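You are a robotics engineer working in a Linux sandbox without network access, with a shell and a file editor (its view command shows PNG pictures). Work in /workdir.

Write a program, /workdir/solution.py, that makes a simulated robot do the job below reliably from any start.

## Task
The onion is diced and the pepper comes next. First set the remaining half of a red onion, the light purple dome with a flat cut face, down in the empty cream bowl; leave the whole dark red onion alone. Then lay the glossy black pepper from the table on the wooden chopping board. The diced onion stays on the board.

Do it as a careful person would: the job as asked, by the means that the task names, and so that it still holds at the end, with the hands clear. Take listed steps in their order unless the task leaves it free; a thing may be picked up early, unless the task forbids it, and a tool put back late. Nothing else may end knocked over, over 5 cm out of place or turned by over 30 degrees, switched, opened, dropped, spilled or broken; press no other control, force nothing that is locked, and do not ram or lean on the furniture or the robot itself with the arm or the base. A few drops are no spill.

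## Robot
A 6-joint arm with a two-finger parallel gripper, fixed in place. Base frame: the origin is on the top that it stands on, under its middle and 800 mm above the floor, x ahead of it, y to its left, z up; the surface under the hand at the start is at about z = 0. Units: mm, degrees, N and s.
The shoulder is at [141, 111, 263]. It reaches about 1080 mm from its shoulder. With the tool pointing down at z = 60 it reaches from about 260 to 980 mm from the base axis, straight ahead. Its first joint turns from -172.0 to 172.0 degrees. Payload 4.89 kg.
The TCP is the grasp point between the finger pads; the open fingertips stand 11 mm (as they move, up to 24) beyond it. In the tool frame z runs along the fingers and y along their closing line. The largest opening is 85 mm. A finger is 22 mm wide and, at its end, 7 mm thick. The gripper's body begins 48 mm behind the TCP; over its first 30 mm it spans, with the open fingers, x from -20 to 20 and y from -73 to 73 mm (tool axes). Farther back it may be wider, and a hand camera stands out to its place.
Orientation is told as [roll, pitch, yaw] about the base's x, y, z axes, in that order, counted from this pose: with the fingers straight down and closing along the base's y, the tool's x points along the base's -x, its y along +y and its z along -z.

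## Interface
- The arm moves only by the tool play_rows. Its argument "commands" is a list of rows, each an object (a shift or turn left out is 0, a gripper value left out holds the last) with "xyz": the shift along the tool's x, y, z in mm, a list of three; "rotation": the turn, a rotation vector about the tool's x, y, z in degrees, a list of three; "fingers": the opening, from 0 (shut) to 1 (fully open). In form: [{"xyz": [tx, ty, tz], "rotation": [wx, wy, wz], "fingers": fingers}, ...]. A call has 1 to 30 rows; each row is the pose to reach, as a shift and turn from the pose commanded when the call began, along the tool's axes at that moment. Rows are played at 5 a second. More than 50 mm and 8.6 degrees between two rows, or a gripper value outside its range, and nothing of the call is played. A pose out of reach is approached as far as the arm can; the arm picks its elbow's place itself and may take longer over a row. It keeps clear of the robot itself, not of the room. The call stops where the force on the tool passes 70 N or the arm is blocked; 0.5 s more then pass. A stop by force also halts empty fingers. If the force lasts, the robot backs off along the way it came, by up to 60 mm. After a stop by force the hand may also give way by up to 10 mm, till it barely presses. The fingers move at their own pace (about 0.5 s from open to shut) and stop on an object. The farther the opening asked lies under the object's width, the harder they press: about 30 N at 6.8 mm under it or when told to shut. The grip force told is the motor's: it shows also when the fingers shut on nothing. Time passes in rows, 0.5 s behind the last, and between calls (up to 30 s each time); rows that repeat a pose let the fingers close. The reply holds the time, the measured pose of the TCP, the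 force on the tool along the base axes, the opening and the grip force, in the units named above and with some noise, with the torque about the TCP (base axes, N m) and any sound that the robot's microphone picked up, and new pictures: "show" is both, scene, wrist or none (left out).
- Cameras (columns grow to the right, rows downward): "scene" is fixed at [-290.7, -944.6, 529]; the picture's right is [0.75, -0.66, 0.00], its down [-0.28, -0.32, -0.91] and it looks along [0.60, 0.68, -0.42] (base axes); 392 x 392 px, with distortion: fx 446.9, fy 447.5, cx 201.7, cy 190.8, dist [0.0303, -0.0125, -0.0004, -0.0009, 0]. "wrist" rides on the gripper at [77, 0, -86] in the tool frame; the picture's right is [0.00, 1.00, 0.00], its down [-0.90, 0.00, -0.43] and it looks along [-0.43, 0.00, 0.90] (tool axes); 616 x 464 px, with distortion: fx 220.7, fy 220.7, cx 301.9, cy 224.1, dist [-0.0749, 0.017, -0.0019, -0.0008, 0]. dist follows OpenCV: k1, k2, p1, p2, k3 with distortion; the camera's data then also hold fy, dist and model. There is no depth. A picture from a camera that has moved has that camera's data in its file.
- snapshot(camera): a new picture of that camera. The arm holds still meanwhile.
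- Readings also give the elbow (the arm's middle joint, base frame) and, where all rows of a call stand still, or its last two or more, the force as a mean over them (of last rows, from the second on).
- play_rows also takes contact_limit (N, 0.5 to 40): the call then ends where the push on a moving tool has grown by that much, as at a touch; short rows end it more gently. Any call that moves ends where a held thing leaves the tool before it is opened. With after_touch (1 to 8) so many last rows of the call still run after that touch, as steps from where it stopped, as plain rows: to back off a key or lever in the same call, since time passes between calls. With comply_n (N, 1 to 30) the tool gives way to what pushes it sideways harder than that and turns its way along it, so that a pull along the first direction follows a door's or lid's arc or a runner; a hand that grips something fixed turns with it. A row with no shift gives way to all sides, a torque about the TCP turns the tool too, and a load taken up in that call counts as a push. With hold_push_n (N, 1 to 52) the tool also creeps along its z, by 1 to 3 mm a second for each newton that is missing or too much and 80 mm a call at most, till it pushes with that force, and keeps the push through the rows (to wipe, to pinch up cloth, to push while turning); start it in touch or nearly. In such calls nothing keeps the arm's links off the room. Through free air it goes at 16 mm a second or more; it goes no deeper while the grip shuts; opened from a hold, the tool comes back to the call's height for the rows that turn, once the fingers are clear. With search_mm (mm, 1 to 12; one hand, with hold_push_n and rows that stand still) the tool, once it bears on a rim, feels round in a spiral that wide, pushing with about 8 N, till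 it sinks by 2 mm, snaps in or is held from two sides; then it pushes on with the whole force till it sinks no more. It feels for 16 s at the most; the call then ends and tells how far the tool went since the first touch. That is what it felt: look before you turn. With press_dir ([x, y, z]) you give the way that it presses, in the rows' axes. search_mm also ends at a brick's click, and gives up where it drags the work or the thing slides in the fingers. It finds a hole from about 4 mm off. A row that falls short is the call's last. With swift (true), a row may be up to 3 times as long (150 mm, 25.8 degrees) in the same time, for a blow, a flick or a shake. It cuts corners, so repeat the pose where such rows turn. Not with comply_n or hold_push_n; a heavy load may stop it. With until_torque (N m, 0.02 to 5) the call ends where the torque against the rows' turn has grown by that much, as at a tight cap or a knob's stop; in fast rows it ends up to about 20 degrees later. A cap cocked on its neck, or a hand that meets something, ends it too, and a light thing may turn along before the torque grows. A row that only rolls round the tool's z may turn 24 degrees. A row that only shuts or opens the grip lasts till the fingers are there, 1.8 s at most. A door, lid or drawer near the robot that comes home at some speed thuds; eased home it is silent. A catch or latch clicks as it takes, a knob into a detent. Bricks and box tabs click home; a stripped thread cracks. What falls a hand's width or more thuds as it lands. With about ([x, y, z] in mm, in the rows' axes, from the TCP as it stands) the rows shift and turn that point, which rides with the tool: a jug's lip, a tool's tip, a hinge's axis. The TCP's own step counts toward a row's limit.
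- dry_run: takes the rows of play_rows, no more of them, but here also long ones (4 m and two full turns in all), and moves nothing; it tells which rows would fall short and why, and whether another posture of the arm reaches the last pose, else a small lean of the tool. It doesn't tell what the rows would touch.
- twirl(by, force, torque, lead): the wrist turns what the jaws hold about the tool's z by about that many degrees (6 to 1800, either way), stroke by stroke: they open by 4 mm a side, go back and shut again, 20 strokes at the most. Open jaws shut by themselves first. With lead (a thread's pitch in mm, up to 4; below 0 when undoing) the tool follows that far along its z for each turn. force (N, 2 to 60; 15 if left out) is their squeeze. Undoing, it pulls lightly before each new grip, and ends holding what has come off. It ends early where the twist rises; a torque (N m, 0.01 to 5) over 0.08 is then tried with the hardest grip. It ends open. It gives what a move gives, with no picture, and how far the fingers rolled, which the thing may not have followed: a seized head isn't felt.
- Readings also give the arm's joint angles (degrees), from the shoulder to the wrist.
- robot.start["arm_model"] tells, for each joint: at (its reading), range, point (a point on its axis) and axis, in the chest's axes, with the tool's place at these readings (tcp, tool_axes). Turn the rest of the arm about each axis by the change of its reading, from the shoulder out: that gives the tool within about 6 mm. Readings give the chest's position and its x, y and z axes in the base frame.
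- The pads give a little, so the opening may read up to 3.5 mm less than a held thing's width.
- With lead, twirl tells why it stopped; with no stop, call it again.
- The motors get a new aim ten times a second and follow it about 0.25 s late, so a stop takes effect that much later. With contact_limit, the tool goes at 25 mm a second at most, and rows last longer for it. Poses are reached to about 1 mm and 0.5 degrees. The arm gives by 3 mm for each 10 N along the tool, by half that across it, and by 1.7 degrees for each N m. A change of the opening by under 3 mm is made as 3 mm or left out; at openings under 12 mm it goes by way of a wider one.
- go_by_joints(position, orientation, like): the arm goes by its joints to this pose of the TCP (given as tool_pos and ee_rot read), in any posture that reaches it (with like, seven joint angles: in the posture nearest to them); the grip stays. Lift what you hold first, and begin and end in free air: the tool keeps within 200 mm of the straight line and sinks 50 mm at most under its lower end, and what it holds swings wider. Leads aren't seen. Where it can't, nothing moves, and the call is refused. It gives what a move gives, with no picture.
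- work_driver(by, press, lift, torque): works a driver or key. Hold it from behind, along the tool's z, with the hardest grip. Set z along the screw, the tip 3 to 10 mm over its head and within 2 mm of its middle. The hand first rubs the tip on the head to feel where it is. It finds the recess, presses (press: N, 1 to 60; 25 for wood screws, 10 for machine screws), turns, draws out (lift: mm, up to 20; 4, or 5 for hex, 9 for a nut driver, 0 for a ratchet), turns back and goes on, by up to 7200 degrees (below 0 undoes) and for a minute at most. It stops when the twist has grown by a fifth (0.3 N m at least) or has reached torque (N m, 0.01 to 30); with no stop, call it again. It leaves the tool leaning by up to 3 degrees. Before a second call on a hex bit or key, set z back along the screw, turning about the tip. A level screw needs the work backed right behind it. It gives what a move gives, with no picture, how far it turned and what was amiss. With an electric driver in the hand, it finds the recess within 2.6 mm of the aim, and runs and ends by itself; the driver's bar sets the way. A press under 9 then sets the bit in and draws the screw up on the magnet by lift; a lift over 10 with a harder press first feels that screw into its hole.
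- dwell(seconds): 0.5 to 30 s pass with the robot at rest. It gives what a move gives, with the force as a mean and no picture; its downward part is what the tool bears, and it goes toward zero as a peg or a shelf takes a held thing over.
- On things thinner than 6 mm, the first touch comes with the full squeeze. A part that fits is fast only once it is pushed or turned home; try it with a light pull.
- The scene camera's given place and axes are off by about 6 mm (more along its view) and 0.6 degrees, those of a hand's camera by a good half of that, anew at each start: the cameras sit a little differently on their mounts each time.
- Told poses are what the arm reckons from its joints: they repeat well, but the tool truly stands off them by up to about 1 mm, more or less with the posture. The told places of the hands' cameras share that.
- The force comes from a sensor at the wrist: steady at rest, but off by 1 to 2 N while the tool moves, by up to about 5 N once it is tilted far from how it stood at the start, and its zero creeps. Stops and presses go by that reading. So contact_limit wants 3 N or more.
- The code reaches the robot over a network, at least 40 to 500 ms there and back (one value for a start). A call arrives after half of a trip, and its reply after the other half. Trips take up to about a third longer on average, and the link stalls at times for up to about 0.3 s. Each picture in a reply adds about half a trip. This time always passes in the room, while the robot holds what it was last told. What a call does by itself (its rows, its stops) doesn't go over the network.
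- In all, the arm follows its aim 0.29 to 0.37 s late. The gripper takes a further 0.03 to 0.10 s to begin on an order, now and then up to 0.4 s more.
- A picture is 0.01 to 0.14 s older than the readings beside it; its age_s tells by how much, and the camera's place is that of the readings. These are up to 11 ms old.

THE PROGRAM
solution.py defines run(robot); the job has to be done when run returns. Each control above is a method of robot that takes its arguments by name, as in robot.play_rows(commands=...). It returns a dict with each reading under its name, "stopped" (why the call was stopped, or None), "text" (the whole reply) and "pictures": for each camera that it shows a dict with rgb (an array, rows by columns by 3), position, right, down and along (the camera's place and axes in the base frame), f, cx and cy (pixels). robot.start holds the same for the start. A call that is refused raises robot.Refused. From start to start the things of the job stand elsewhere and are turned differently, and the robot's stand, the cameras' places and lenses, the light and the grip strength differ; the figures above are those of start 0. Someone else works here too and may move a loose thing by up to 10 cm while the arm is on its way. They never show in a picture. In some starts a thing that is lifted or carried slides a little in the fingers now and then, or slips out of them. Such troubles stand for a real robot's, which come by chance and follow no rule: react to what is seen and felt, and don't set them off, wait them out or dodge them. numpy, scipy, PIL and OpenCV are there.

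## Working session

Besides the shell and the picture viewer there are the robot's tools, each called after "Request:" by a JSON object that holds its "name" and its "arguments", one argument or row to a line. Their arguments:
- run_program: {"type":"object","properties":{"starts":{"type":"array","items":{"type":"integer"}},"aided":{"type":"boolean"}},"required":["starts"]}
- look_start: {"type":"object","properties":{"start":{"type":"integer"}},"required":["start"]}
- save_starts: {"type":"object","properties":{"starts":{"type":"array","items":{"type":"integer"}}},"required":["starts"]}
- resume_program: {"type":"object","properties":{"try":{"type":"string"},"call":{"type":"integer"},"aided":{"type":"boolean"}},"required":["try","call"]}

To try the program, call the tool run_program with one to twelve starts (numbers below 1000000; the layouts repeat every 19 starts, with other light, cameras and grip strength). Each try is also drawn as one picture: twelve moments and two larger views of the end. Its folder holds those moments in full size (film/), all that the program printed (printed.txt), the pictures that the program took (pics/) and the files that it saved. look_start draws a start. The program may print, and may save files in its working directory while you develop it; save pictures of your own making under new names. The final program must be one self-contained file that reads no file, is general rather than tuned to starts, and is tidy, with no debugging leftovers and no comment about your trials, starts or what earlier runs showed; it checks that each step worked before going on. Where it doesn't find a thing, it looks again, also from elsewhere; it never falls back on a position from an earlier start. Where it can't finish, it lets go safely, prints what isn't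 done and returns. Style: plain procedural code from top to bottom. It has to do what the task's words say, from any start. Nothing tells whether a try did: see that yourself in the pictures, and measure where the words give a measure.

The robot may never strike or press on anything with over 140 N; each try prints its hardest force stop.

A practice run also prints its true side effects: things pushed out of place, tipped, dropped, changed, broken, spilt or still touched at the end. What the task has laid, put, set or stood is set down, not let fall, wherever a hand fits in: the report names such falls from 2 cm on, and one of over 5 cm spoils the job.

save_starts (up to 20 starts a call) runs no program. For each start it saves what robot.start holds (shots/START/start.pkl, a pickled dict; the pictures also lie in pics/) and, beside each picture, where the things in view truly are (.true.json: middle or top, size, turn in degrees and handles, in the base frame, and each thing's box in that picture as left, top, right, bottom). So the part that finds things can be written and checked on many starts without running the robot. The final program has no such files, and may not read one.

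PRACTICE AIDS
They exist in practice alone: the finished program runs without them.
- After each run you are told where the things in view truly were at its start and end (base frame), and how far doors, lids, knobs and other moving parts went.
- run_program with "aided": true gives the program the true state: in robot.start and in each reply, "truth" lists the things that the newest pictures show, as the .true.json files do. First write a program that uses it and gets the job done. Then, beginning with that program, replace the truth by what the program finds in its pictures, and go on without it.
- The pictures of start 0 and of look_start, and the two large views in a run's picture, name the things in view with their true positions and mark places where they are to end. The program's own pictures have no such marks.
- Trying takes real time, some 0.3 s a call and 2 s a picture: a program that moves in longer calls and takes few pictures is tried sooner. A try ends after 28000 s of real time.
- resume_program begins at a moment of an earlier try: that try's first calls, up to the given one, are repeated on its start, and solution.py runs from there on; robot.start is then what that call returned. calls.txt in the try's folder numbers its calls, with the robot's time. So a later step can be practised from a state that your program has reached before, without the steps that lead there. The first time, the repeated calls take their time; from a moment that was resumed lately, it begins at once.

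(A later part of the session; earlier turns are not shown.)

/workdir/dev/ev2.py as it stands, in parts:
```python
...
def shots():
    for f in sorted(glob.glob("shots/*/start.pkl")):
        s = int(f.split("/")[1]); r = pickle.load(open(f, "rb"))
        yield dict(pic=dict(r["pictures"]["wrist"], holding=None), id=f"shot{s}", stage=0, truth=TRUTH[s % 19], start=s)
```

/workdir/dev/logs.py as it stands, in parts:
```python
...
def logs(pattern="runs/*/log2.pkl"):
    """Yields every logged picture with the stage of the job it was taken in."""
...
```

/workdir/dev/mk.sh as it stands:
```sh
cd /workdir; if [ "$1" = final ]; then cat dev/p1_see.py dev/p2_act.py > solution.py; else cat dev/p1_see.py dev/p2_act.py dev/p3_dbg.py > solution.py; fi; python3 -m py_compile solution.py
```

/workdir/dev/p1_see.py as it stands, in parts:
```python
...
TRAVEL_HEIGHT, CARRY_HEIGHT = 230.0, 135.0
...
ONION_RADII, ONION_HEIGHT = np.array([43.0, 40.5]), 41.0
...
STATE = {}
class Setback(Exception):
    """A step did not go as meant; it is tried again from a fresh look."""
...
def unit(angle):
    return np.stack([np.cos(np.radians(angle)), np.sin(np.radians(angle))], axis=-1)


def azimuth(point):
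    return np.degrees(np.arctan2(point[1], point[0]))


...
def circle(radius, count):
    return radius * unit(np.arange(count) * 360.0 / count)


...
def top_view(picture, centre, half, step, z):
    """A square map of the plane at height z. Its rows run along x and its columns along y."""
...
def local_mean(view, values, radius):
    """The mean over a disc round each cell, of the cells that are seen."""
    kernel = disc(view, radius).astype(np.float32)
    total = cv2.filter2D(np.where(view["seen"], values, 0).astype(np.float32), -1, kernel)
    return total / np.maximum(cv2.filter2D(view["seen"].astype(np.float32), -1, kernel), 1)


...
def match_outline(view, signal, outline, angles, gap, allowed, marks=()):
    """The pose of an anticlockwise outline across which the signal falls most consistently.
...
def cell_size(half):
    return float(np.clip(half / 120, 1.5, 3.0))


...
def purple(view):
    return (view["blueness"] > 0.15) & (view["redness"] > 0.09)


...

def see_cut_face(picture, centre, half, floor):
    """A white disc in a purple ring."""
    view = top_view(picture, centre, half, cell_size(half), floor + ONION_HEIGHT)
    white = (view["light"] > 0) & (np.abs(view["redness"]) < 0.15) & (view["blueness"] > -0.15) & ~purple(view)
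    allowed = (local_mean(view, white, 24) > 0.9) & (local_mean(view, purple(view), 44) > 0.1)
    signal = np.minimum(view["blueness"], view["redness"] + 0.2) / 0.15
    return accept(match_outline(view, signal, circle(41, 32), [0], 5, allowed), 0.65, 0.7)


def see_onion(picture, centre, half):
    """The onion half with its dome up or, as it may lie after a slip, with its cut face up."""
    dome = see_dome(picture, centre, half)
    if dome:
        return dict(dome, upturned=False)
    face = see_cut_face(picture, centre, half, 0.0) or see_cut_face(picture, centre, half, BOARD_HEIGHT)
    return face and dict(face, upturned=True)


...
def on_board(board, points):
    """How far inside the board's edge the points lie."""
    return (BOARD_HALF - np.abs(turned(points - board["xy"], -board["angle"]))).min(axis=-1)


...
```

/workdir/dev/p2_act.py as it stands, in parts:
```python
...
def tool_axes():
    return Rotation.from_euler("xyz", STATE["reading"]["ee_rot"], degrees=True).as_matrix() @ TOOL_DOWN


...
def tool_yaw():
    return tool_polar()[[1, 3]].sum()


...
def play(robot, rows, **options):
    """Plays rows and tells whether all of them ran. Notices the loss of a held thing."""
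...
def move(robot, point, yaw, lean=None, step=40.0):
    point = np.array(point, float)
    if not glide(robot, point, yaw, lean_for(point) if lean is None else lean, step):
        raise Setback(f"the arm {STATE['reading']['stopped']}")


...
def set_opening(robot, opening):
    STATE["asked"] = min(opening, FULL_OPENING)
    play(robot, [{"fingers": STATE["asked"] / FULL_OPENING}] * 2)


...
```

```bash
cd /workdir; cat > /tmp/fp.py <<'EOF'
exec(open("dev/ev2.py").read())
accept = lambda m, a, b: m
def one(e):
    pic = e["pic"]; wide = pic["position"][2] > 350
    out = []
    for fl in (0., 18.):
        m = see_cut_face(pic, pic["position"][:2], 450 if wide else 200, fl)
        if m["share"] >= 0.7: out.append((round(m["fit"], 2), e["id"], m["xy"].round().tolist()))
    return out
D = [e for e in logs("runs/0[01][0-4789]*/log2.pkl") if not e["pic"]["holding"]][::2] + list(shots())
from multiprocessing import Pool
R = sum(Pool(2).map(one, D), [])
print(len(D), len(R)); [print(r) for r in sorted(R)[::-1][:12]]
EOF
time python3 /tmp/fp.py
cat > dev/p4_drop.py <<'EOF'

# ---- development: forced drops
_set_in_bowl, _lay_on_board = set_in_bowl, lay_on_board
_DROPPED = set()
def _drop(robot, thing, at, heading, speed=20):
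    _DROPPED.add(thing)
    start = at - 3 * speed * unit(heading)
    move(robot, np.append(start, CARRY_HEIGHT), tool_yaw())
    rows = [{"xyz": (tool_axes().T @ np.append(speed * k * unit(heading), 0)).tolist()} for k in range(1, 6)]
    rows[2]["fingers"] = 1.0; STATE["asked"] = 85.0
    print("drop", thing, at.round(), file=_T, flush=True)
    play(robot, rows); play(robot, [{}])
def _pick(options):
    return options[int(abs(_R.start["tool_pos"][0]) * 10 + abs(_R.start["tool_pos"][1]) * 10) % len(options)]
def set_in_bowl(robot, bowl, board):
    if "onion" not in _DROPPED and ONION_AT:
        kind, d = _pick(ONION_AT)
        print("forced", kind, d)
        if kind == "edge": _drop(robot, "onion", board["xy"] + [-155 - d, 100], 180)
        elif kind == "flip":
            _DROPPED.add("onion")
            at = board["xy"] + [0, 174 + d]
            move(robot, np.append(at, 150), azimuth(at)); move(robot, np.append(at, 150), azimuth(at), 80); move(robot, np.append(at, 105), azimuth(at), 80)
            STATE["holding"] = None; set_opening(robot, 85); move(robot, np.append(at, 200), azimuth(at), 80); move(robot, np.append(at, 200), azimuth(at), 0)
            STATE["lost_at"] = at; raise Setback("flipped")
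        else: _drop(robot, "onion", bowl["xy"] - d * unit(azimuth(bowl["xy"])), azimuth(bowl["xy"]), 3)
    return _set_in_bowl(robot, bowl, board)
def lay_on_board(robot, board, spots, tip):
    if "pepper" not in _DROPPED and PEPPER_AT: _drop(robot, "pepper", board["xy"] + [-100, -174 + _pick(PEPPER_AT)], 90)
    return _lay_on_board(robot, board, spots, tip)
def pepper_onto_board(robot, places): return True
EOF
cat dev/p1_see.py dev/p2_act.py dev/p3_dbg.py dev/p4_drop.py > solution.py; echo "ONION_AT=[('flip',110)]; PEPPER_AT=[]" >> solution.py
```

```text
481 535
(0.99, '014_start45:34', [617.0, -102.0])
(0.98, '014_start45:36', [613.0, -101.0])
(0.95, '014_start45:38', [605.0, -100.0])
(0.94, '014_start45:34', [614.0, -105.0])
(0.85, '014_start45:36', [610.0, -104.0])
(0.75, '014_start49:21', [692.0, -195.0])
(0.74, '011_start31:24', [555.0, -340.0])
(0.71, '013_start43:4', [655.0, -236.0])
(0.7, '011_start37:15', [495.0, -296.0])
(0.7, '011_start31:7', [557.0, -343.0])
(0.69, '013_start40:7', [604.0, -343.0])
(0.69, '011_start34:38', [554.0, -291.0])
real	0m22.038s
user	0m36.807s
sys	0m4.000s
```

Request:
{"name": "run_program", "arguments": {
  "starts": [50,52,54]
}}

```text
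start 50: the program ran to its end; ended at 119 s after 83 calls; force stops 0; side effects: none; picture: runs/017_start50/film.png
truly, at the start (base frame, mm): onion half middle [448.0, -449.0, 38.0], turned 131.0 degrees; cereal bowl middle [793.0, -209.0, 34.0], turned 35.0 degrees; poblano pepper middle [349.0, -591.0, 26.0], turned -179.0 degrees; chopping board top [509.0, -406.0, 18.0], turned -180.0 degrees; celery stick middle [167.0, -418.0, 38.0], turned 178.0 degrees; enamel bowl middle [156.0, -421.0, 49.0], turned -180.0 degrees; onion piece middle [462.0, -378.0, 31.0], turned 179.0 degrees; onion piece middle [469.0, -313.0, 23.0], turned -180.0 degrees; celery stick middle [156.0, -370.0, 8.0], turned 178.0 degrees; onion piece middle [472.0, -317.0, 23.0], turned -180.0 degrees; onion piece middle [466.0, -368.0, 22.0], turned -180.0 degrees; onion piece middle [489.0, -340.0, 32.0], turned 179.0 degrees; onion piece middle [475.0, -323.0, 23.0], turned -180.0 degrees; onion piece middle [482.0, -361.0, 30.0], turned -175.0 degrees; onion piece middle [477.0, -328.0, 23.0], turned -180.0 degrees; onion piece middle [457.0, -394.0, 21.0], turned -180.0 degrees
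truly, at the end (base frame, mm): onion half middle [794.0, -207.0, 38.0], turned -108.0 degrees; cereal bowl middle [792.0, -209.0, 34.0], turned 35.0 degrees; poblano pepper middle [348.0, -591.0, 26.0], turned -179.0 degrees; chopping board top [509.0, -406.0, 18.0], turned -180.0 degrees; onion piece middle [616.0, -297.0, 19.0], turned -57.0 degrees; onion piece middle [618.0, -311.0, 20.0], turned 5.0 degrees; onion piece middle [622.0, -326.0, 19.0], turned 10.0 degrees; onion piece middle [638.0, -360.0, 20.0], turned -180.0 degrees; onion piece middle [607.0, -300.0, 19.0], turned 147.0 degrees; onion piece middle [623.0, -338.0, 19.0], turned 48.0 degrees; onion piece middle [611.0, -320.0, 20.0], turned -128.0 degrees; onion piece middle [610.0, -336.0, 20.0], turned -123.0 degrees; onion piece middle [623.0, -359.0, 19.0], turned 180.0 degrees; onion piece middle [591.0, -308.0, 20.0], turned -43.0 degrees; onion piece middle [595.0, -331.0, 20.0], turned 121.0 degrees; onion piece middle [601.0, -356.0, 21.0], turned -180.0 degrees
forced flip 110
Looking again: the onion slipped out of the fingers.
Done: the onion half is in the bowl and the pepper lies on the board.

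start 52: the program ran to its end; ended at 127 s after 82 calls; force stops 0; side effects: none; picture: runs/017_start52/film.png
truly, at the start (base frame, mm): onion half middle [398.0, -399.0, 38.0], turned 131.0 degrees; cereal bowl middle [877.0, -266.0, 34.0], turned -173.0 degrees; poblano pepper middle [217.0, -624.0, 25.0], turned -133.0 degrees; chopping board top [459.0, -356.0, 18.0], turned -180.0 degrees; onion piece middle [439.0, -290.0, 32.0], turned 179.0 degrees; onion piece middle [463.0, -265.0, 30.0], turned -177.0 degrees; onion piece middle [467.0, -279.0, 33.0], turned 179.0 degrees; onion piece middle [457.0, -286.0, 32.0], turned -172.0 degrees; onion piece middle [419.0, -263.0, 23.0], turned -180.0 degrees; onion piece middle [456.0, -310.0, 36.0], turned 178.0 degrees; onion piece middle [422.0, -267.0, 23.0], turned -180.0 degrees; onion piece middle [475.0, -271.0, 29.0], turned -179.0 degrees; onion piece middle [425.0, -273.0, 23.0], turned -180.0 degrees; onion piece middle [473.0, -287.0, 30.0], turned -171.0 degrees; onion piece middle [474.0, -309.0, 36.0], turned 178.0 degrees; onion piece middle [427.0, -278.0, 23.0], turned -180.0 degrees
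truly, at the end (base frame, mm): onion half middle [877.0, -265.0, 37.0], turned -108.0 degrees; cereal bowl middle [877.0, -266.0, 34.0], turned -173.0 degrees; poblano pepper middle [217.0, -624.0, 25.0], turned -133.0 degrees; chopping board top [459.0, -356.0, 18.0], turned 180.0 degrees; kitchen scale tare button middle [1140.0, -124.0, 19.0], slid to -0.0 (shut 0.0, open 2.0); kitchen scale middle [1195.0, -210.0, 9.0], turned 180.0 degrees; wooden spoon middle [1070.0, -10.0, 8.0], turned 180.0 degrees; red towel middle [758.0, -560.0, 7.0], its own corners [[612.0, -422.0, 3.0], [655.0, -377.0, 4.0], [626.0, -700.0, 3.0], [635.0, -748.0, 5.0]], 53% lying open; enamel mug middle [1210.0, -530.0, 40.0], turned -40.0 degrees; onion piece middle [563.0, -394.0, 21.0], turned 180.0 degrees; onion piece middle [545.0, -364.0, 23.0], turned 180.0 degrees; silicone spatula middle [1070.0, 90.0, 7.0], turned -180.0 degrees; onion piece middle [558.0, -449.0, 21.0], turned 180.0 degrees
truly, parts that move: kitchen scale tare button slides from 0 (shut) to 2 (open) mm: -0 at the start, -0 to -0 on the way, -0 at the end
forced flip 110
Looking again: flipped.
Done: the onion half is in the bowl and the pepper lies on the board.

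start 54: the program ran to its end; ended at 284 s after 195 calls; force stops 0; side effects: none; picture: runs/017_start54/film.png
truly, at the start (base frame, mm): onion half middle [498.0, -399.0, 38.0], turned 131.0 degrees; cereal bowl middle [881.0, 14.0, 34.0], turned 158.0 degrees; poblano pepper middle [262.0, -668.0, 25.0], turned -56.0 degrees; chopping board top [559.0, -356.0, 18.0], turned -180.0 degrees; onion piece middle [519.0, -263.0, 23.0], turned -180.0 degrees; onion piece middle [522.0, -267.0, 23.0], turned -180.0 degrees; onion piece middle [525.0, -273.0, 23.0], turned -180.0 degrees; onion piece middle [539.0, -290.0, 32.0], turned 179.0 degrees; onion piece middle [527.0, -278.0, 23.0], turned -180.0 degrees; onion piece middle [563.0, -265.0, 30.0], turned -177.0 degrees; onion piece middle [530.0, -284.0, 23.0], turned -180.0 degrees; onion piece middle [567.0, -279.0, 33.0], turned 179.0 degrees; onion piece middle [532.0, -311.0, 30.0], turned -175.0 degrees; onion piece middle [512.0, -328.0, 31.0], turned 179.0 degrees; onion piece middle [575.0, -271.0, 29.0], turned -179.0 degrees; onion piece middle [556.0, -310.0, 36.0], turned 178.0 degrees
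truly, at the end (base frame, mm): onion half middle [880.0, 13.0, 27.0], turned -77.0 degrees; cereal bowl middle [881.0, 14.0, 34.0], turned 159.0 degrees; poblano pepper middle [262.0, -668.0, 25.0], turned -56.0 degrees; chopping board top [559.0, -356.0, 18.0], turned -180.0 degrees; silicone spatula middle [1170.0, 90.0, 7.0], turned -180.0 degrees; wooden spoon middle [1170.0, -10.0, 8.0], turned 180.0 degrees; kitchen scale tare button middle [1240.0, -124.0, 19.0], slid to -0.0 (shut 0.0, open 2.0); onion piece middle [641.0, -258.0, 20.0], turned -43.0 degrees
truly, parts that move: kitchen scale tare button slides from 0 (shut) to 2 (open) mm: -0 at the start, -0 to -0 on the way, -0 at the end
forced flip 110
Looking again: flipped.
Looking again: the onion slipped out of the fingers.
Looking again: the onion slipped out of the fingers.
Looking again: the onion slipped out of the fingers.
Looking again: the onion slipped out of the fingers.
Done: the onion half is in the bowl and the pepper lies on the board.
```

```bash
cd /workdir; sh dev/mk.sh; grep -E "^(feel_down|squeeze|take|drop|study|let_go|recover)|RAISED" runs/017_start54/trace.txt | cut -c1-150; grep -E "^(study|recover)" runs/017_start5[02]/trace.txt | cut -c1-190
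```

```text
study_onion [[496.4 -389.2]] -> {xy=[498.7 -399.0] floor=23.7 angle=40 upturned=False} | t42 [555.0 -351.1 136.8] w85.2 g0.0 F[0.20 0.40 -0.20]
feel_down [[498.7 -399.0 13.7] 40.0 0] -> True | t49 [499.2 -399.1 28.6] w85.2 g0.1 F[-0.40 0.70 0.80]
squeeze [63] -> True | t56 [499.4 -399.3 37.0] w70.8 g19.0 F[-0.40 0.10 2.10]
squeeze [57] -> True | t58 [497.9 -398.5 134.0] w70.8 g18.4 F[0.10 -0.20 -1.90]
take [onion [63 78]] -> None | t58 [497.9 -398.5 134.0] w70.8 g18.4 F[0.10 -0.20 -1.90]
recover [] -> None | t71 [559.4 -67.3 220.1] w85.2 g0.1 F[0.50 0.60 -0.30]
study_onion [[499.4 -88.7]] -> {xy=[501.1 -90.1] floor=0.00 angle=70 upturned=True} | t89 [527.3 -17.6 114.7] w85.2 g0.1 F[0.30 0.30 0.20]
feel_down [[501.1 -90.1 -10.0] 70.0 0] -> True | t95 [501.6 -90.1 10.8] w85.2 g0.0 F[0.10 0.00 1.00]
squeeze [63] -> True | t100 [501.4 -90.0 29.0] w73.2 g15.9 F[-0.10 0.10 3.0]
take [onion [63 78]] RAISED the onion slipped out of the fingers
recover [] -> None | t105 [500.5 -90.1 137.6] w83.2 g0.0 F[0.20 0.20 -0.30]
study_onion [[509.6 -89.8]] -> {xy=[511.1 -90.2] floor=0.00 angle=80 upturned=True} | t124 [525.1 -14.8 113.4] w83.2 g0.0 F[0.10 0.60 -0.20]
feel_down [[511.1 -90.2 -10.0] -100.0 0] -> True | t136 [511.1 -89.9 11.6] w83.6 g0.4 F[-0.30 0.70 1.40]
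squeeze [63] -> True | t141 [511.0 -90.0 29.1] w72.0 g14.2 F[-0.70 0.90 2.80]
take [onion [63 78]] RAISED the onion slipped out of the fingers
recover [] -> None | t145 [510.6 -90.1 143.4] w83.2 g0.1 F[0.20 0.20 -0.40]
study_onion [[522.5 -118.3]] -> {xy=[525.0 -118.6] floor=0.00 angle=90 upturned=True} | t164 [525.1 -196.3 114.0] w83.2 g0.1 F[0.40 0.50 -0.30]
feel_down [[525.0 -118.6 -10.0] -90.0 0] -> True | t171 [525.2 -118.5 11.8] w83.6 g0.4 F[0.00 0.50 0.70]
squeeze [63] -> True | t178 [525.7 -118.7 28.3] w70.8 g18.4 F[-0.90 0.90 3.2]
take [onion [63 78]] RAISED the onion slipped out of the fingers
recover [] -> None | t183 [524.9 -118.4 154.3] w84.8 g0.1 F[-0.20 0.20 -0.80]
study_onion [[542.9 -118.5]] -> {xy=[545.2 -117.1] floor=0.61 angle=90 upturned=True} | t202 [544.2 -194.0 114.2] w84.8 g0.0 F[0.40 0.00 -0.10]
feel_down [[545.2 -117.1 -9.4] -90.0 0] -> True | t209 [546.0 -117.4 10.8] w85.2 g0.2 F[-0.60 0.40 1.90]
squeeze [63] -> True | t215 [545.8 -117.0 28.7] w73.2 g16.2 F[-0.10 -0.10 2.20]
squeeze [57] -> True | t216 [546.0 -117.6 134.2] w72.8 g15.4 F[0.30 0.10 -1.80]
take [onion [63 78]] -> None | t216 [546.0 -117.6 134.2] w72.8 g15.4 F[0.30 0.10 -1.80]
squeeze [58] -> True | t220 [542.6 -117.5 135.3] w72.8 g14.6 F[0.20 0.10 -1.70]
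squeeze [58] -> True | t221 [554.1 10.2 135.1] w72.8 g15.5 F[0.30 0.30 -1.80]
recover [] -> None | t226 [726.4 12.5 168.2] w83.2 g0.0 F[0.30 0.40 -0.10]
study_onion [[660.7 50.1]] -> {xy=[660.4 48.5] floor=0.00 angle=270 upturned=True} | t241 [673.0 -27.7 114.5] w83.2 g0.0 F[0.50 0.50 0.20]
feel_down [[660.4 48.5 -10.0] 90.0 0] -> True | t253 [660.7 48.2 11.4] w83.6 g0.2 F[-0.30 0.80 1.30]
squeeze [63] -> True | t258 [660.7 48.1 29.1] w75.2 g18.7 F[-1.10 0.00 4.5]
squeeze [57] -> True | t260 [659.9 48.2 133.8] w74.8 g18.0 F[0.20 0.00 -1.80]
take [onion [63 78]] -> None | t260 [659.9 48.2 133.8] w74.8 g18.0 F[0.20 0.00 -1.80]
squeeze [58] -> True | t263 [658.6 48.0 134.5] w74.8 g17.8 F[0.20 0.30 -1.80]
squeeze [58] -> True | t264 [659.4 11.2 135.6] w74.8 g17.3 F[0.30 0.20 -1.30]
squeeze [58] -> True | t266 [880.9 15.2 160.3] w74.8 g18.1 F[-0.20 0.40 -1.70]
squeeze [58] -> True | t268 [883.0 14.6 118.2] w74.8 g18.2 F[-0.40 -0.10 -1.10]
feel_down [[881.0 15.1 36.0] 0.98 0] -> False | t273 [880.8 15.2 37.2] w74.8 g18.2 F[0.20 -0.20 1.40]
let_go [6.5] -> None | t277 [880.9 15.2 135.1] w85.2 g0.1 F[0.30 0.00 0.00]
recover [] -> None | t284 [931.1 15.1 214.1] w85.2 g0.0 F[0.30 0.20 -0.40]
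runs/017_start50/trace.txt:study_onion [[450.5 -437.5]] -> {xy=[449.1 -449.1] floor=23.1 angle=50 upturned=False} | t40 [404.3 -508.6 137.4] w85.3 g0.1 F[0.40 0.10 -0.30]
runs/017_start50/trace.txt:recover [] -> None | t63 [507.8 -118.8 169.2] w84.7 g0.1 F[0.10 0.00 -0.40]
runs/017_start50/trace.txt:study_onion [[500.6 -117.2]] -> {xy=[508.6 -119.5] floor=7.3 angle=170 upturned=False} | t78 [584.6 -132.8 121.7] w84.7 g0.1 F[0.20 0.20 -0.30]
runs/017_start50/trace.txt:recover [] -> None | t119 [839.2 -219.4 214.3] w85.3 g0.1 F[-0.10 0.10 -0.70]
runs/017_start52/trace.txt:study_onion [[396.2 -393.3]] -> {xy=[399.0 -399.2] floor=18.3 angle=50 upturned=False} | t40 [348.1 -456.4 132.2] w85.2 g0.1 F[0.50 0.30 0.70]
runs/017_start52/trace.txt:recover [] -> None | t69 [457.5 -73.5 219.3] w84.8 g0.1 F[0.30 0.60 -0.50]
runs/017_start52/trace.txt:study_onion [[514.7 -88.3]] -> {xy=[521.2 -87.4] floor=2.38 angle=170 upturned=False} | t87 [597.1 -100.8 117.3] w84.8 g0.0 F[-0.50 0.30 0.40]
runs/017_start52/trace.txt:recover [] -> None | t127 [916.9 -277.4 214.8] w85.2 g0.0 F[0.10 0.40 -0.30]
```

```bash
cd /workdir; cat > /tmp/fp.py <<'EOF'
exec(open("dev/ev2.py").read())
def probe(picture, centre, half, floor):
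    view = top_view(picture, centre, half, cell_size(half), floor + ONION_HEIGHT)
    white = (view["light"] > 0) & (np.abs(view["redness"]) < 0.15) & (view["blueness"] > -0.15) & ~purple(view)
    W, P = local_mean(view, white, 24), local_mean(view, purple(view), 44)
    signal = np.minimum(view["blueness"], view["redness"] + 0.2) / 0.15
    m = match_outline(view, signal, circle(41, 32), [0], 5, (W > 0.9) & (P > 0.1))
    if m["share"] < 0.7: return None
    r = np.linalg.norm(view["xy"] - m["xy"], axis=2); c = np.unravel_index(r.argmin(), r.shape)
    ring = (r > 33) & (r < 40); core = r < 22
    return (round(m["fit"], 2), "W", round(float(W[c]), 2), "P", round(float(P[c]), 2), "ring", round(float(purple(view)[ring].mean()), 2), "db", round(float(np.nanmean(view["blueness"][ring]) - np.nanmean(view["blueness"][core])), 2), "sd", round(float(np.nanstd(view["light"][core])), 3), m["xy"].round().tolist())
def one(e):
    pic = e["pic"]; wide = pic["position"][2] > 350
    out = []
    for fl in (0., 18.):
        m = probe(pic, pic["position"][:2], 450 if wide else 200, fl)
        if m:
            b, ba = e["truth"]["board"]
            out.append((on_board(dict(xy=b, angle=ba), np.array(m[-1])) > 0, m, e["id"], fl, round(pic["position"][2])))
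    return out
D = [e for e in logs("runs/0[01][0-46789]*/log2.pkl") if not e["pic"]["holding"]] + list(shots())
from multiprocessing import Pool
R = sum(Pool(2).map(one, D), [])
F = sorted((r for r in R if r[0]), reverse=True); T = sorted(r for r in R if not r[0] and r[3] == 0 and r[2][4:11] in ("start45", "start54") and r[2][:3] in ("014","016","017"))
print(len(F), len(T)); [print(*r[1], *r[2:]) for r in F[:10]]; print(); [print(*r[1], *r[2:]) for r in T[:14]]
print("max ring false", sorted((r[1][6], r[1][0]) for r in F)[-8:]); print("min sd false", sorted((r[1][10], r[1][0]) for r in F if r[1][0]>0.5)[:8])
EOF
time python3 /tmp/fp.py
```

```text
975 36
0.75 W 0.9 P 0.13 ring 0.15 db 0.02 sd 0.156 [692.0, -195.0] 014_start49:21 18.0 460
0.74 W 0.95 P 0.17 ring 0.27 db 0.07 sd 0.232 [555.0, -340.0] 011_start31:24 18.0 280
0.73 W 0.93 P 0.17 ring 0.26 db 0.08 sd 0.216 [557.0, -339.0] 011_start31:4 18.0 280
0.71 W 0.93 P 0.11 ring 0.18 db 0.07 sd 0.199 [606.0, -290.0] 011_start35:6 18.0 281
0.71 W 0.9 P 0.13 ring 0.22 db 0.07 sd 0.215 [655.0, -236.0] 013_start43:4 18.0 281
0.7 W 0.96 P 0.1 ring 0.15 db 0.01 sd 0.166 [550.0, -344.0] 017_start50:9 18.0 224
0.7 W 0.95 P 0.15 ring 0.21 db 0.05 sd 0.223 [557.0, -343.0] 011_start31:7 18.0 227
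0.7 W 0.94 P 0.12 ring 0.19 db 0.06 sd 0.178 [557.0, -335.0] 017_start50:6 18.0 281
0.7 W 0.94 P 0.11 ring 0.18 db 0.06 sd 0.169 [556.0, -296.0] 012_start34:13 18.0 281
0.7 W 0.93 P 0.12 ring 0.18 db 0.06 sd 0.174 [503.0, -293.0] 017_start52:5 18.0 281

0.45 W 1.0 P 0.23 ring 0.42 db 0.22 sd 0.031 [612.0, -103.0] 016_start45:5 0.0 172
0.65 W 1.0 P 0.15 ring 0.4 db 0.13 sd 0.004 [882.0, 15.0] 017_start54:50 0.0 458
0.66 W 1.0 P 0.34 ring 0.7 db 0.21 sd 0.004 [611.0, -106.0] 014_start45:38 0.0 459
0.68 W 1.0 P 0.19 ring 0.43 db 0.14 sd 0.002 [883.0, 13.0] 017_start54:51 0.0 281
0.77 W 1.0 P 0.23 ring 0.58 db 0.16 sd 0.002 [659.0, 49.0] 017_start54:43 0.0 460
0.81 W 1.0 P 0.14 ring 0.29 db 0.1 sd 0.002 [499.0, -89.0] 017_start54:16 0.0 281
0.85 W 1.0 P 0.24 ring 0.56 db 0.16 sd 0.002 [500.0, -89.0] 017_start54:15 0.0 460
0.85 W 1.0 P 0.33 ring 0.78 db 0.23 sd 0.002 [610.0, -104.0] 014_start45:36 0.0 460
0.87 W 1.0 P 0.23 ring 0.58 db 0.17 sd 0.002 [663.0, 48.0] 017_start54:46 0.0 201
0.87 W 1.0 P 0.25 ring 0.58 db 0.19 sd 0.002 [661.0, 49.0] 017_start54:44 0.0 281
0.9 W 1.0 P 0.28 ring 0.68 db 0.18 sd 0.002 [507.0, -91.0] 017_start54:22 0.0 463
0.93 W 1.0 P 0.38 ring 0.89 db 0.25 sd 0.007 [611.0, -102.0] 016_start45:0 0.0 460
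0.94 W 1.0 P 0.25 ring 0.61 db 0.24 sd 0.012 [664.0, 46.0] 017_start54:47 0.0 163
0.94 W 1.0 P 0.34 ring 0.75 db 0.26 sd 0.008 [614.0, -105.0] 014_start45:34 0.0 460
max ring false [(0.4, 0.55), (0.4, 0.57), (0.4, 0.59), (0.41, 0.62), (0.41, 0.63), (0.42, 0.58), (0.44, 0.22), (0.44, 0.52)]
min sd false [(0.06, 0.52), (0.08, 0.56), (0.087, 0.58), (0.09, 0.51), (0.092, 0.51), (0.096, 0.56), (0.097, 0.53), (0.099, 0.54)]
real	0m48.241s
user	1m17.304s
sys	0m11.987s
```

```bash
cd /workdir; python3 - <<'EOF'
s = open("dev/p1_see.py").read()
old = s[s.index("def see_cut_face("):s.index("def see_onion(")]
new = '''def see_cut_face(picture, centre, half, floor):
    """An evenly white disc in a purple ring; the dice have the same colours, but are mottled."""
    view = top_view(picture, centre, half, cell_size(half), floor + ONION_HEIGHT)
    light, redness, blueness = (local_mean(view, view[name], 22) for name in ("light", "redness", "blueness"))
    even = local_mean(view, view["light"] ** 2, 22) - light ** 2 < 0.055 ** 2
    white = (light > 0) & (np.abs(redness) < 0.15) & (np.abs(blueness) < 0.2)
    ringed = local_mean(view, view["blueness"], 42) > blueness + 0.025
    signal = np.minimum(view["blueness"], view["redness"] + 0.2) / 0.15
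    return accept(match_outline(view, signal, circle(41, 32), [0], 5, even & white & ringed), 0.55, 0.7)


'''
s = s.replace(old, new)
open("dev/p1_see.py", "w").write(s)
EOF
cat > /tmp/fp.py <<'EOF'
exec(open("dev/ev2.py").read())
accept = lambda m, a, b: m
def one(e):
    pic = e["pic"]; wide = pic["position"][2] > 350
    out = []
    for fl in (0., 18.):
        m = see_cut_face(pic, pic["position"][:2], 450 if wide else 200, fl)
        if m["share"] >= 0.7: out.append((round(m["fit"], 2), e["id"], fl, m["xy"].round().tolist(), round(pic["position"][2])))
    return out
D = [e for e in logs("runs/0[01][0-46789]*/log2.pkl") if not e["pic"]["holding"]] + list(shots())
from multiprocessing import Pool
R = sum(Pool(2).map(one, D), [])
tr = lambda r: r[1][4:11] in ("start45", "start54") and r[1][:3] in ("014","016","017")
print(len(D), len(R)); [print(r) for r in sorted(r for r in R if not tr(r))[::-1][:6]]; print()
best = {}
for r in R:
    if tr(r): best[r[1]] = max(best.get(r[1], r), r)
print(len(best)); [print(r) for r in sorted(best.values())[:12]]
EOF
time python3 /tmp/fp.py
cat dev/p1_see.py dev/p2_act.py dev/p3_dbg.py dev/p4_drop.py > solution.py; echo "ONION_AT=[('rim',0),('rim',25)]; PEPPER_AT=[]" >> solution.py
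```

```text
1000 591
(0.41, '011_start32:13', 18.0, [360.0, -407.0], 189)
(0.39, '014_start41:55', 0.0, [582.0, -261.0], 458)
(0.39, '011_start34:9', 0.0, [413.0, -351.0], 185)
(0.39, '011_start32:13', 0.0, [362.0, -400.0], 189)
(0.38, '008_start22:3', 18.0, [412.0, -424.0], 460)
(0.36, '014_start41:62', 0.0, [586.0, -260.0], 461)

57
(0.06, '014_start45:46', 18.0, [92.0, -936.0], 459)
(0.06, '017_start54:7', 0.0, [471.0, -281.0], 280)
(0.08, '014_start45:39', 18.0, [834.0, -18.0], 460)
(0.09, '014_start45:1', 18.0, [545.0, -266.0], 461)
(0.12, '014_start45:45', 18.0, [-120.0, -639.0], 460)
(0.14, '014_start45:30', 0.0, [390.0, -184.0], 280)
(0.15, '017_start54:11', 18.0, [478.0, -312.0], 224)
(0.16, '014_start45:24', 18.0, [409.0, -201.0], 220)
(0.16, '017_start54:10', 0.0, [472.0, -344.0], 224)
(0.16, '017_start54:9', 18.0, [479.0, -311.0], 225)
(0.17, '014_start45:23', 0.0, [408.0, -186.0], 281)
(0.18, '014_start45:31', 0.0, [392.0, -188.0], 220)
real	1m15.917s
user	2m14.802s
sys	0m12.100s
```

Request:
{"name": "run_program", "arguments": {
  "starts": [55,56,57,58]
}}

```text
start 55: the program ran to its end; ended at 125 s after 79 calls; force stops 0; side effects: none; picture: runs/018_start55/film.png
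truly, at the start (base frame, mm): onion half middle [398.0, -449.0, 38.0], turned 131.0 degrees; cereal bowl middle [813.0, -286.0, 34.0], turned 21.0 degrees; poblano pepper middle [187.0, -674.0, 25.0], turned -138.0 degrees; chopping board top [459.0, -406.0, 18.0], turned -180.0 degrees; onion piece middle [463.0, -315.0, 30.0], turned -177.0 degrees; onion piece middle [419.0, -313.0, 23.0], turned -180.0 degrees; onion piece middle [467.0, -329.0, 33.0], turned 179.0 degrees; onion piece middle [439.0, -340.0, 32.0], turned 179.0 degrees; onion piece middle [422.0, -317.0, 23.0], turned -180.0 degrees; onion piece middle [457.0, -336.0, 32.0], turned -172.0 degrees; onion piece middle [425.0, -323.0, 23.0], turned -180.0 degrees; onion piece middle [475.0, -321.0, 29.0], turned -179.0 degrees; onion piece middle [427.0, -328.0, 23.0], turned -180.0 degrees; onion piece middle [406.0, -331.0, 22.0], turned -180.0 degrees; onion piece middle [456.0, -360.0, 36.0], turned 178.0 degrees; onion piece middle [473.0, -337.0, 30.0], turned -171.0 degrees
truly, at the end (base frame, mm): onion half middle [812.0, -286.0, 37.0], turned 68.0 degrees; cereal bowl middle [812.0, -286.0, 34.0], turned 21.0 degrees; poblano pepper middle [187.0, -674.0, 25.0], turned -138.0 degrees; chopping board top [459.0, -406.0, 18.0], turned -180.0 degrees; onion piece middle [551.0, -356.0, 21.0], turned -180.0 degrees; onion piece middle [545.0, -331.0, 20.0], turned 121.0 degrees; wooden spoon middle [1070.0, -60.0, 8.0], turned 180.0 degrees; onion piece middle [541.0, -308.0, 20.0], turned -43.0 degrees; onion piece middle [547.0, -382.0, 22.0], turned 180.0 degrees; onion piece middle [543.0, -382.0, 28.0], turned -180.0 degrees; onion piece middle [540.0, -397.0, 34.0], turned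 178.0 degrees; onion piece middle [534.0, -365.0, 30.0], turned -176.0 degrees; onion piece middle [563.0, -444.0, 21.0], turned 180.0 degrees; onion piece middle [530.0, -336.0, 21.0], turned -180.0 degrees; onion piece middle [545.0, -414.0, 23.0], turned 180.0 degrees; red towel middle [758.0, -610.0, 7.0], its own corners [[612.0, -472.0, 3.0], [655.0, -427.0, 4.0], [626.0, -750.0, 3.0], [635.0, -798.0, 5.0]], 53% lying open
truly, parts that move: kitchen scale tare button slides from 0 (shut) to 2 (open) mm: -0 at the start, -0 to -0 on the way, -0 at the end
forced rim 25
Looking again: the onion slipped out of the fingers.
Done: the onion half is in the bowl and the pepper lies on the board.

start 56: the program ran to its end; ended at 124 s after 80 calls; force stops 0; side effects: none; picture: runs/018_start56/film.png
truly, at the start (base frame, mm): onion half middle [348.0, -449.0, 38.0], turned 131.0 degrees; cereal bowl middle [689.0, -49.0, 34.0], turned 96.0 degrees; poblano pepper middle [117.0, -686.0, 25.0], turned 110.0 degrees; chopping board top [409.0, -406.0, 18.0], turned -180.0 degrees; onion piece middle [481.0, -282.0, 20.0], turned 65.0 degrees; onion piece middle [507.0, -300.0, 19.0], turned 147.0 degrees; onion piece middle [464.0, -280.0, 20.0], turned 125.0 degrees; onion piece middle [487.0, -296.0, 19.0], turned 139.0 degrees; onion piece middle [518.0, -311.0, 20.0], turned 5.0 degrees; onion piece middle [469.0, -290.0, 20.0], turned -41.0 degrees; onion piece middle [491.0, -308.0, 20.0], turned -43.0 degrees; onion piece middle [511.0, -320.0, 20.0], turned -128.0 degrees; onion piece middle [473.0, -310.0, 21.0], turned 180.0 degrees; onion piece middle [446.0, -298.0, 23.0], turned -180.0 degrees; onion piece middle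 [476.0, -334.0, 30.0], turned -180.0 degrees; onion piece middle [450.0, -303.0, 23.0], turned -180.0 degrees
truly, at the end (base frame, mm): onion half middle [691.0, -51.0, 37.0], turned 79.0 degrees; cereal bowl middle [691.0, -50.0, 34.0], turned 96.0 degrees; poblano pepper middle [117.0, -686.0, 25.0], turned 110.0 degrees; chopping board top [409.0, -406.0, 18.0], turned 180.0 degrees; wooden spoon middle [1020.0, -60.0, 8.0], turned 180.0 degrees; silicone spatula middle [1020.0, 40.0, 7.0], turned -180.0 degrees; onion piece middle [516.0, -297.0, 19.0], turned -57.0 degrees; onion piece middle [518.0, -311.0, 20.0], turned 5.0 degrees; onion piece middle [522.0, -326.0, 19.0], turned 10.0 degrees; onion piece middle [511.0, -320.0, 20.0], turned -128.0 degrees; onion piece middle [491.0, -308.0, 20.0], turned -43.0 degrees; onion piece middle [523.0, -338.0, 19.0], turned 48.0 degrees; onion piece middle [510.0, -336.0, 20.0], turned -123.0 degrees; onion piece middle [538.0, -360.0, 20.0], turned 180.0 degrees; kitchen scale tare button middle [1090.0, -174.0, 19.0], slid to -0.0 (shut 0.0, open 2.0); onion piece middle [523.0, -359.0, 19.0], turned -180.0 degrees
truly, parts that move: kitchen scale tare button slides from 0 (shut) to 2 (open) mm: -0 at the start, -0 to -0 on the way, -0 at the end
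forced rim 0
Looking again: the onion slipped out of the fingers.
Done: the onion half is in the bowl and the pepper lies on the board.

start 57: the program ran to its end; ended at 135 s after 79 calls; force stops 0; side effects: none; picture: runs/018_start57/film.png
truly, at the start (base frame, mm): onion half middle [348.0, -399.0, 38.0], turned 131.0 degrees; cereal bowl middle [828.0, -223.0, 34.0], turned -8.0 degrees; poblano pepper middle [131.0, -572.0, 25.0], turned 3.0 degrees; chopping board top [409.0, -356.0, 18.0], turned -180.0 degrees; onion piece middle [464.0, -230.0, 20.0], turned 125.0 degrees; onion piece middle [424.0, -256.0, 31.0], turned 180.0 degrees; onion piece middle [481.0, -232.0, 20.0], turned 65.0 degrees; onion piece middle [442.0, -246.0, 23.0], turned -180.0 degrees; onion piece middle [469.0, -240.0, 20.0], turned -41.0 degrees; onion piece middle [446.0, -248.0, 23.0], turned -180.0 degrees; onion piece middle [427.0, -257.0, 27.0], turned 180.0 degrees; onion piece middle [450.0, -253.0, 23.0], turned -180.0 degrees; onion piece middle [413.0, -265.0, 30.0], turned -177.0 degrees; onion piece middle [424.0, -256.0, 21.0], turned -180.0 degrees; onion piece middle [487.0, -246.0, 19.0], turned 139.0 degrees; onion piece middle [453.0, -258.0, 23.0], turned -180.0 degrees
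truly, at the end (base frame, mm): onion half middle [823.0, -221.0, 37.0], turned -108.0 degrees; cereal bowl middle [822.0, -222.0, 34.0], turned -7.0 degrees; wooden spoon middle [1020.0, -10.0, 8.0], turned 180.0 degrees; kitchen scale middle [1145.0, -210.0, 9.0], turned 180.0 degrees; silicone spatula middle [1020.0, 90.0, 7.0], turned -180.0 degrees; red towel middle [708.0, -560.0, 7.0], its own corners [[562.0, -422.0, 3.0], [605.0, -377.0, 4.0], [576.0, -700.0, 3.0], [585.0, -748.0, 5.0]], 53% lying open; enamel mug middle [1160.0, -530.0, 40.0], turned -40.0 degrees
truly, parts that move: kitchen scale tare button slides from 0 (shut) to 2 (open) mm: -0 at the start, -0 to -0 on the way, -0 at the end
forced rim 25
Looking again: the onion slipped out of the fingers.
Done: the onion half is in the bowl and the pepper lies on the board.

start 58: the program ran to its end; ended at 157 s after 103 calls; force stops 0; side effects: none; picture: runs/018_start58/film.png
truly, at the start (base frame, mm): onion half middle [398.0, -350.0, 38.0], turned 131.0 degrees; cereal bowl middle [943.0, -186.0, 34.0], turned -60.0 degrees; poblano pepper middle [298.0, -491.0, 26.0], turned -179.0 degrees; chopping board top [459.0, -306.0, 18.0], turned 180.0 degrees; onion piece middle [461.0, -238.0, 35.0], turned -172.0 degrees; onion piece middle [474.0, -259.0, 36.0], turned 178.0 degrees; onion piece middle [467.0, -229.0, 33.0], turned 179.0 degrees; onion piece middle [499.0, -253.0, 33.0], turned -171.0 degrees; onion piece middle [456.0, -261.0, 36.0], turned 178.0 degrees; onion piece middle [468.0, -280.0, 38.0], turned -179.0 degrees; onion piece middle [487.0, -231.0, 30.0], turned -179.0 degrees; onion piece middle [516.0, -248.0, 33.0], turned -175.0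 degrees; onion piece middle [487.0, -248.0, 31.0], turned 167.0 degrees; onion piece middle [457.0, -236.0, 32.0], turned -172.0 degrees; onion piece middle [473.0, -237.0, 30.0], turned -171.0 degrees; onion piece middle [508.0, -263.0, 33.0], turned -179.0 degrees
truly, at the end (base frame, mm): onion half middle [950.0, -188.0, 37.0], turned 74.0 degrees; cereal bowl middle [949.0, -187.0, 34.0], turned -59.0 degrees; poblano pepper middle [298.0, -491.0, 26.0], turned -179.0 degrees; chopping board top [459.0, -306.0, 18.0], turned 180.0 degrees; kitchen scale tare button middle [1140.0, -74.0, 19.0], slid to -0.0 (shut 0.0, open 2.0); kitchen scale middle [1195.0, -160.0, 9.0], turned 180.0 degrees; wooden spoon middle [1070.0, 40.0, 8.0], turned 180.0 degrees; silicone spatula middle [1070.0, 140.0, 7.0], turned 180.0 degrees; enamel mug middle [1210.0, -480.0, 40.0], turned -40.0 degrees; red towel middle [758.0, -511.0, 7.0], its own corners [[611.0, -373.0, 3.0], [655.0, -328.0, 4.0], [625.0, -650.0, 3.0], [634.0, -698.0, 5.0]], 53% lying open
truly, parts that move: kitchen scale tare button slides from 0 (shut) to 2 (open) mm: -0 at the start, -0 to -0 on the way, -0 at the end
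Looking again: the onion slipped out of the fingers.
forced rim 0
Looking again: the onion slipped out of the fingers.
Done: the onion half is in the bowl and the pepper lies on the board.
```

```bash
cd /workdir; sh dev/mk.sh; tail -5 solution.py; cat dev/brief.sh
```

```text
    global _R
    _R = robot
    try: _run(robot)
    finally:
        print("camera_error", STATE["camera_error"], file=_T, flush=True); _pk.dump(_LOG, open("log2.pkl", "wb"))
# compact view of the contact steps of runs
for d in "$@"; do echo "== $d"; grep -E "RAISED|^feel_down|^squeeze \[(63|44)|^let_go|^free_spots|^camera" $d/trace.txt | sed -E 's/free_spots.*-> /spot /; s/\[\[[^]]*\] /[/' | cut -c1-120; done
```

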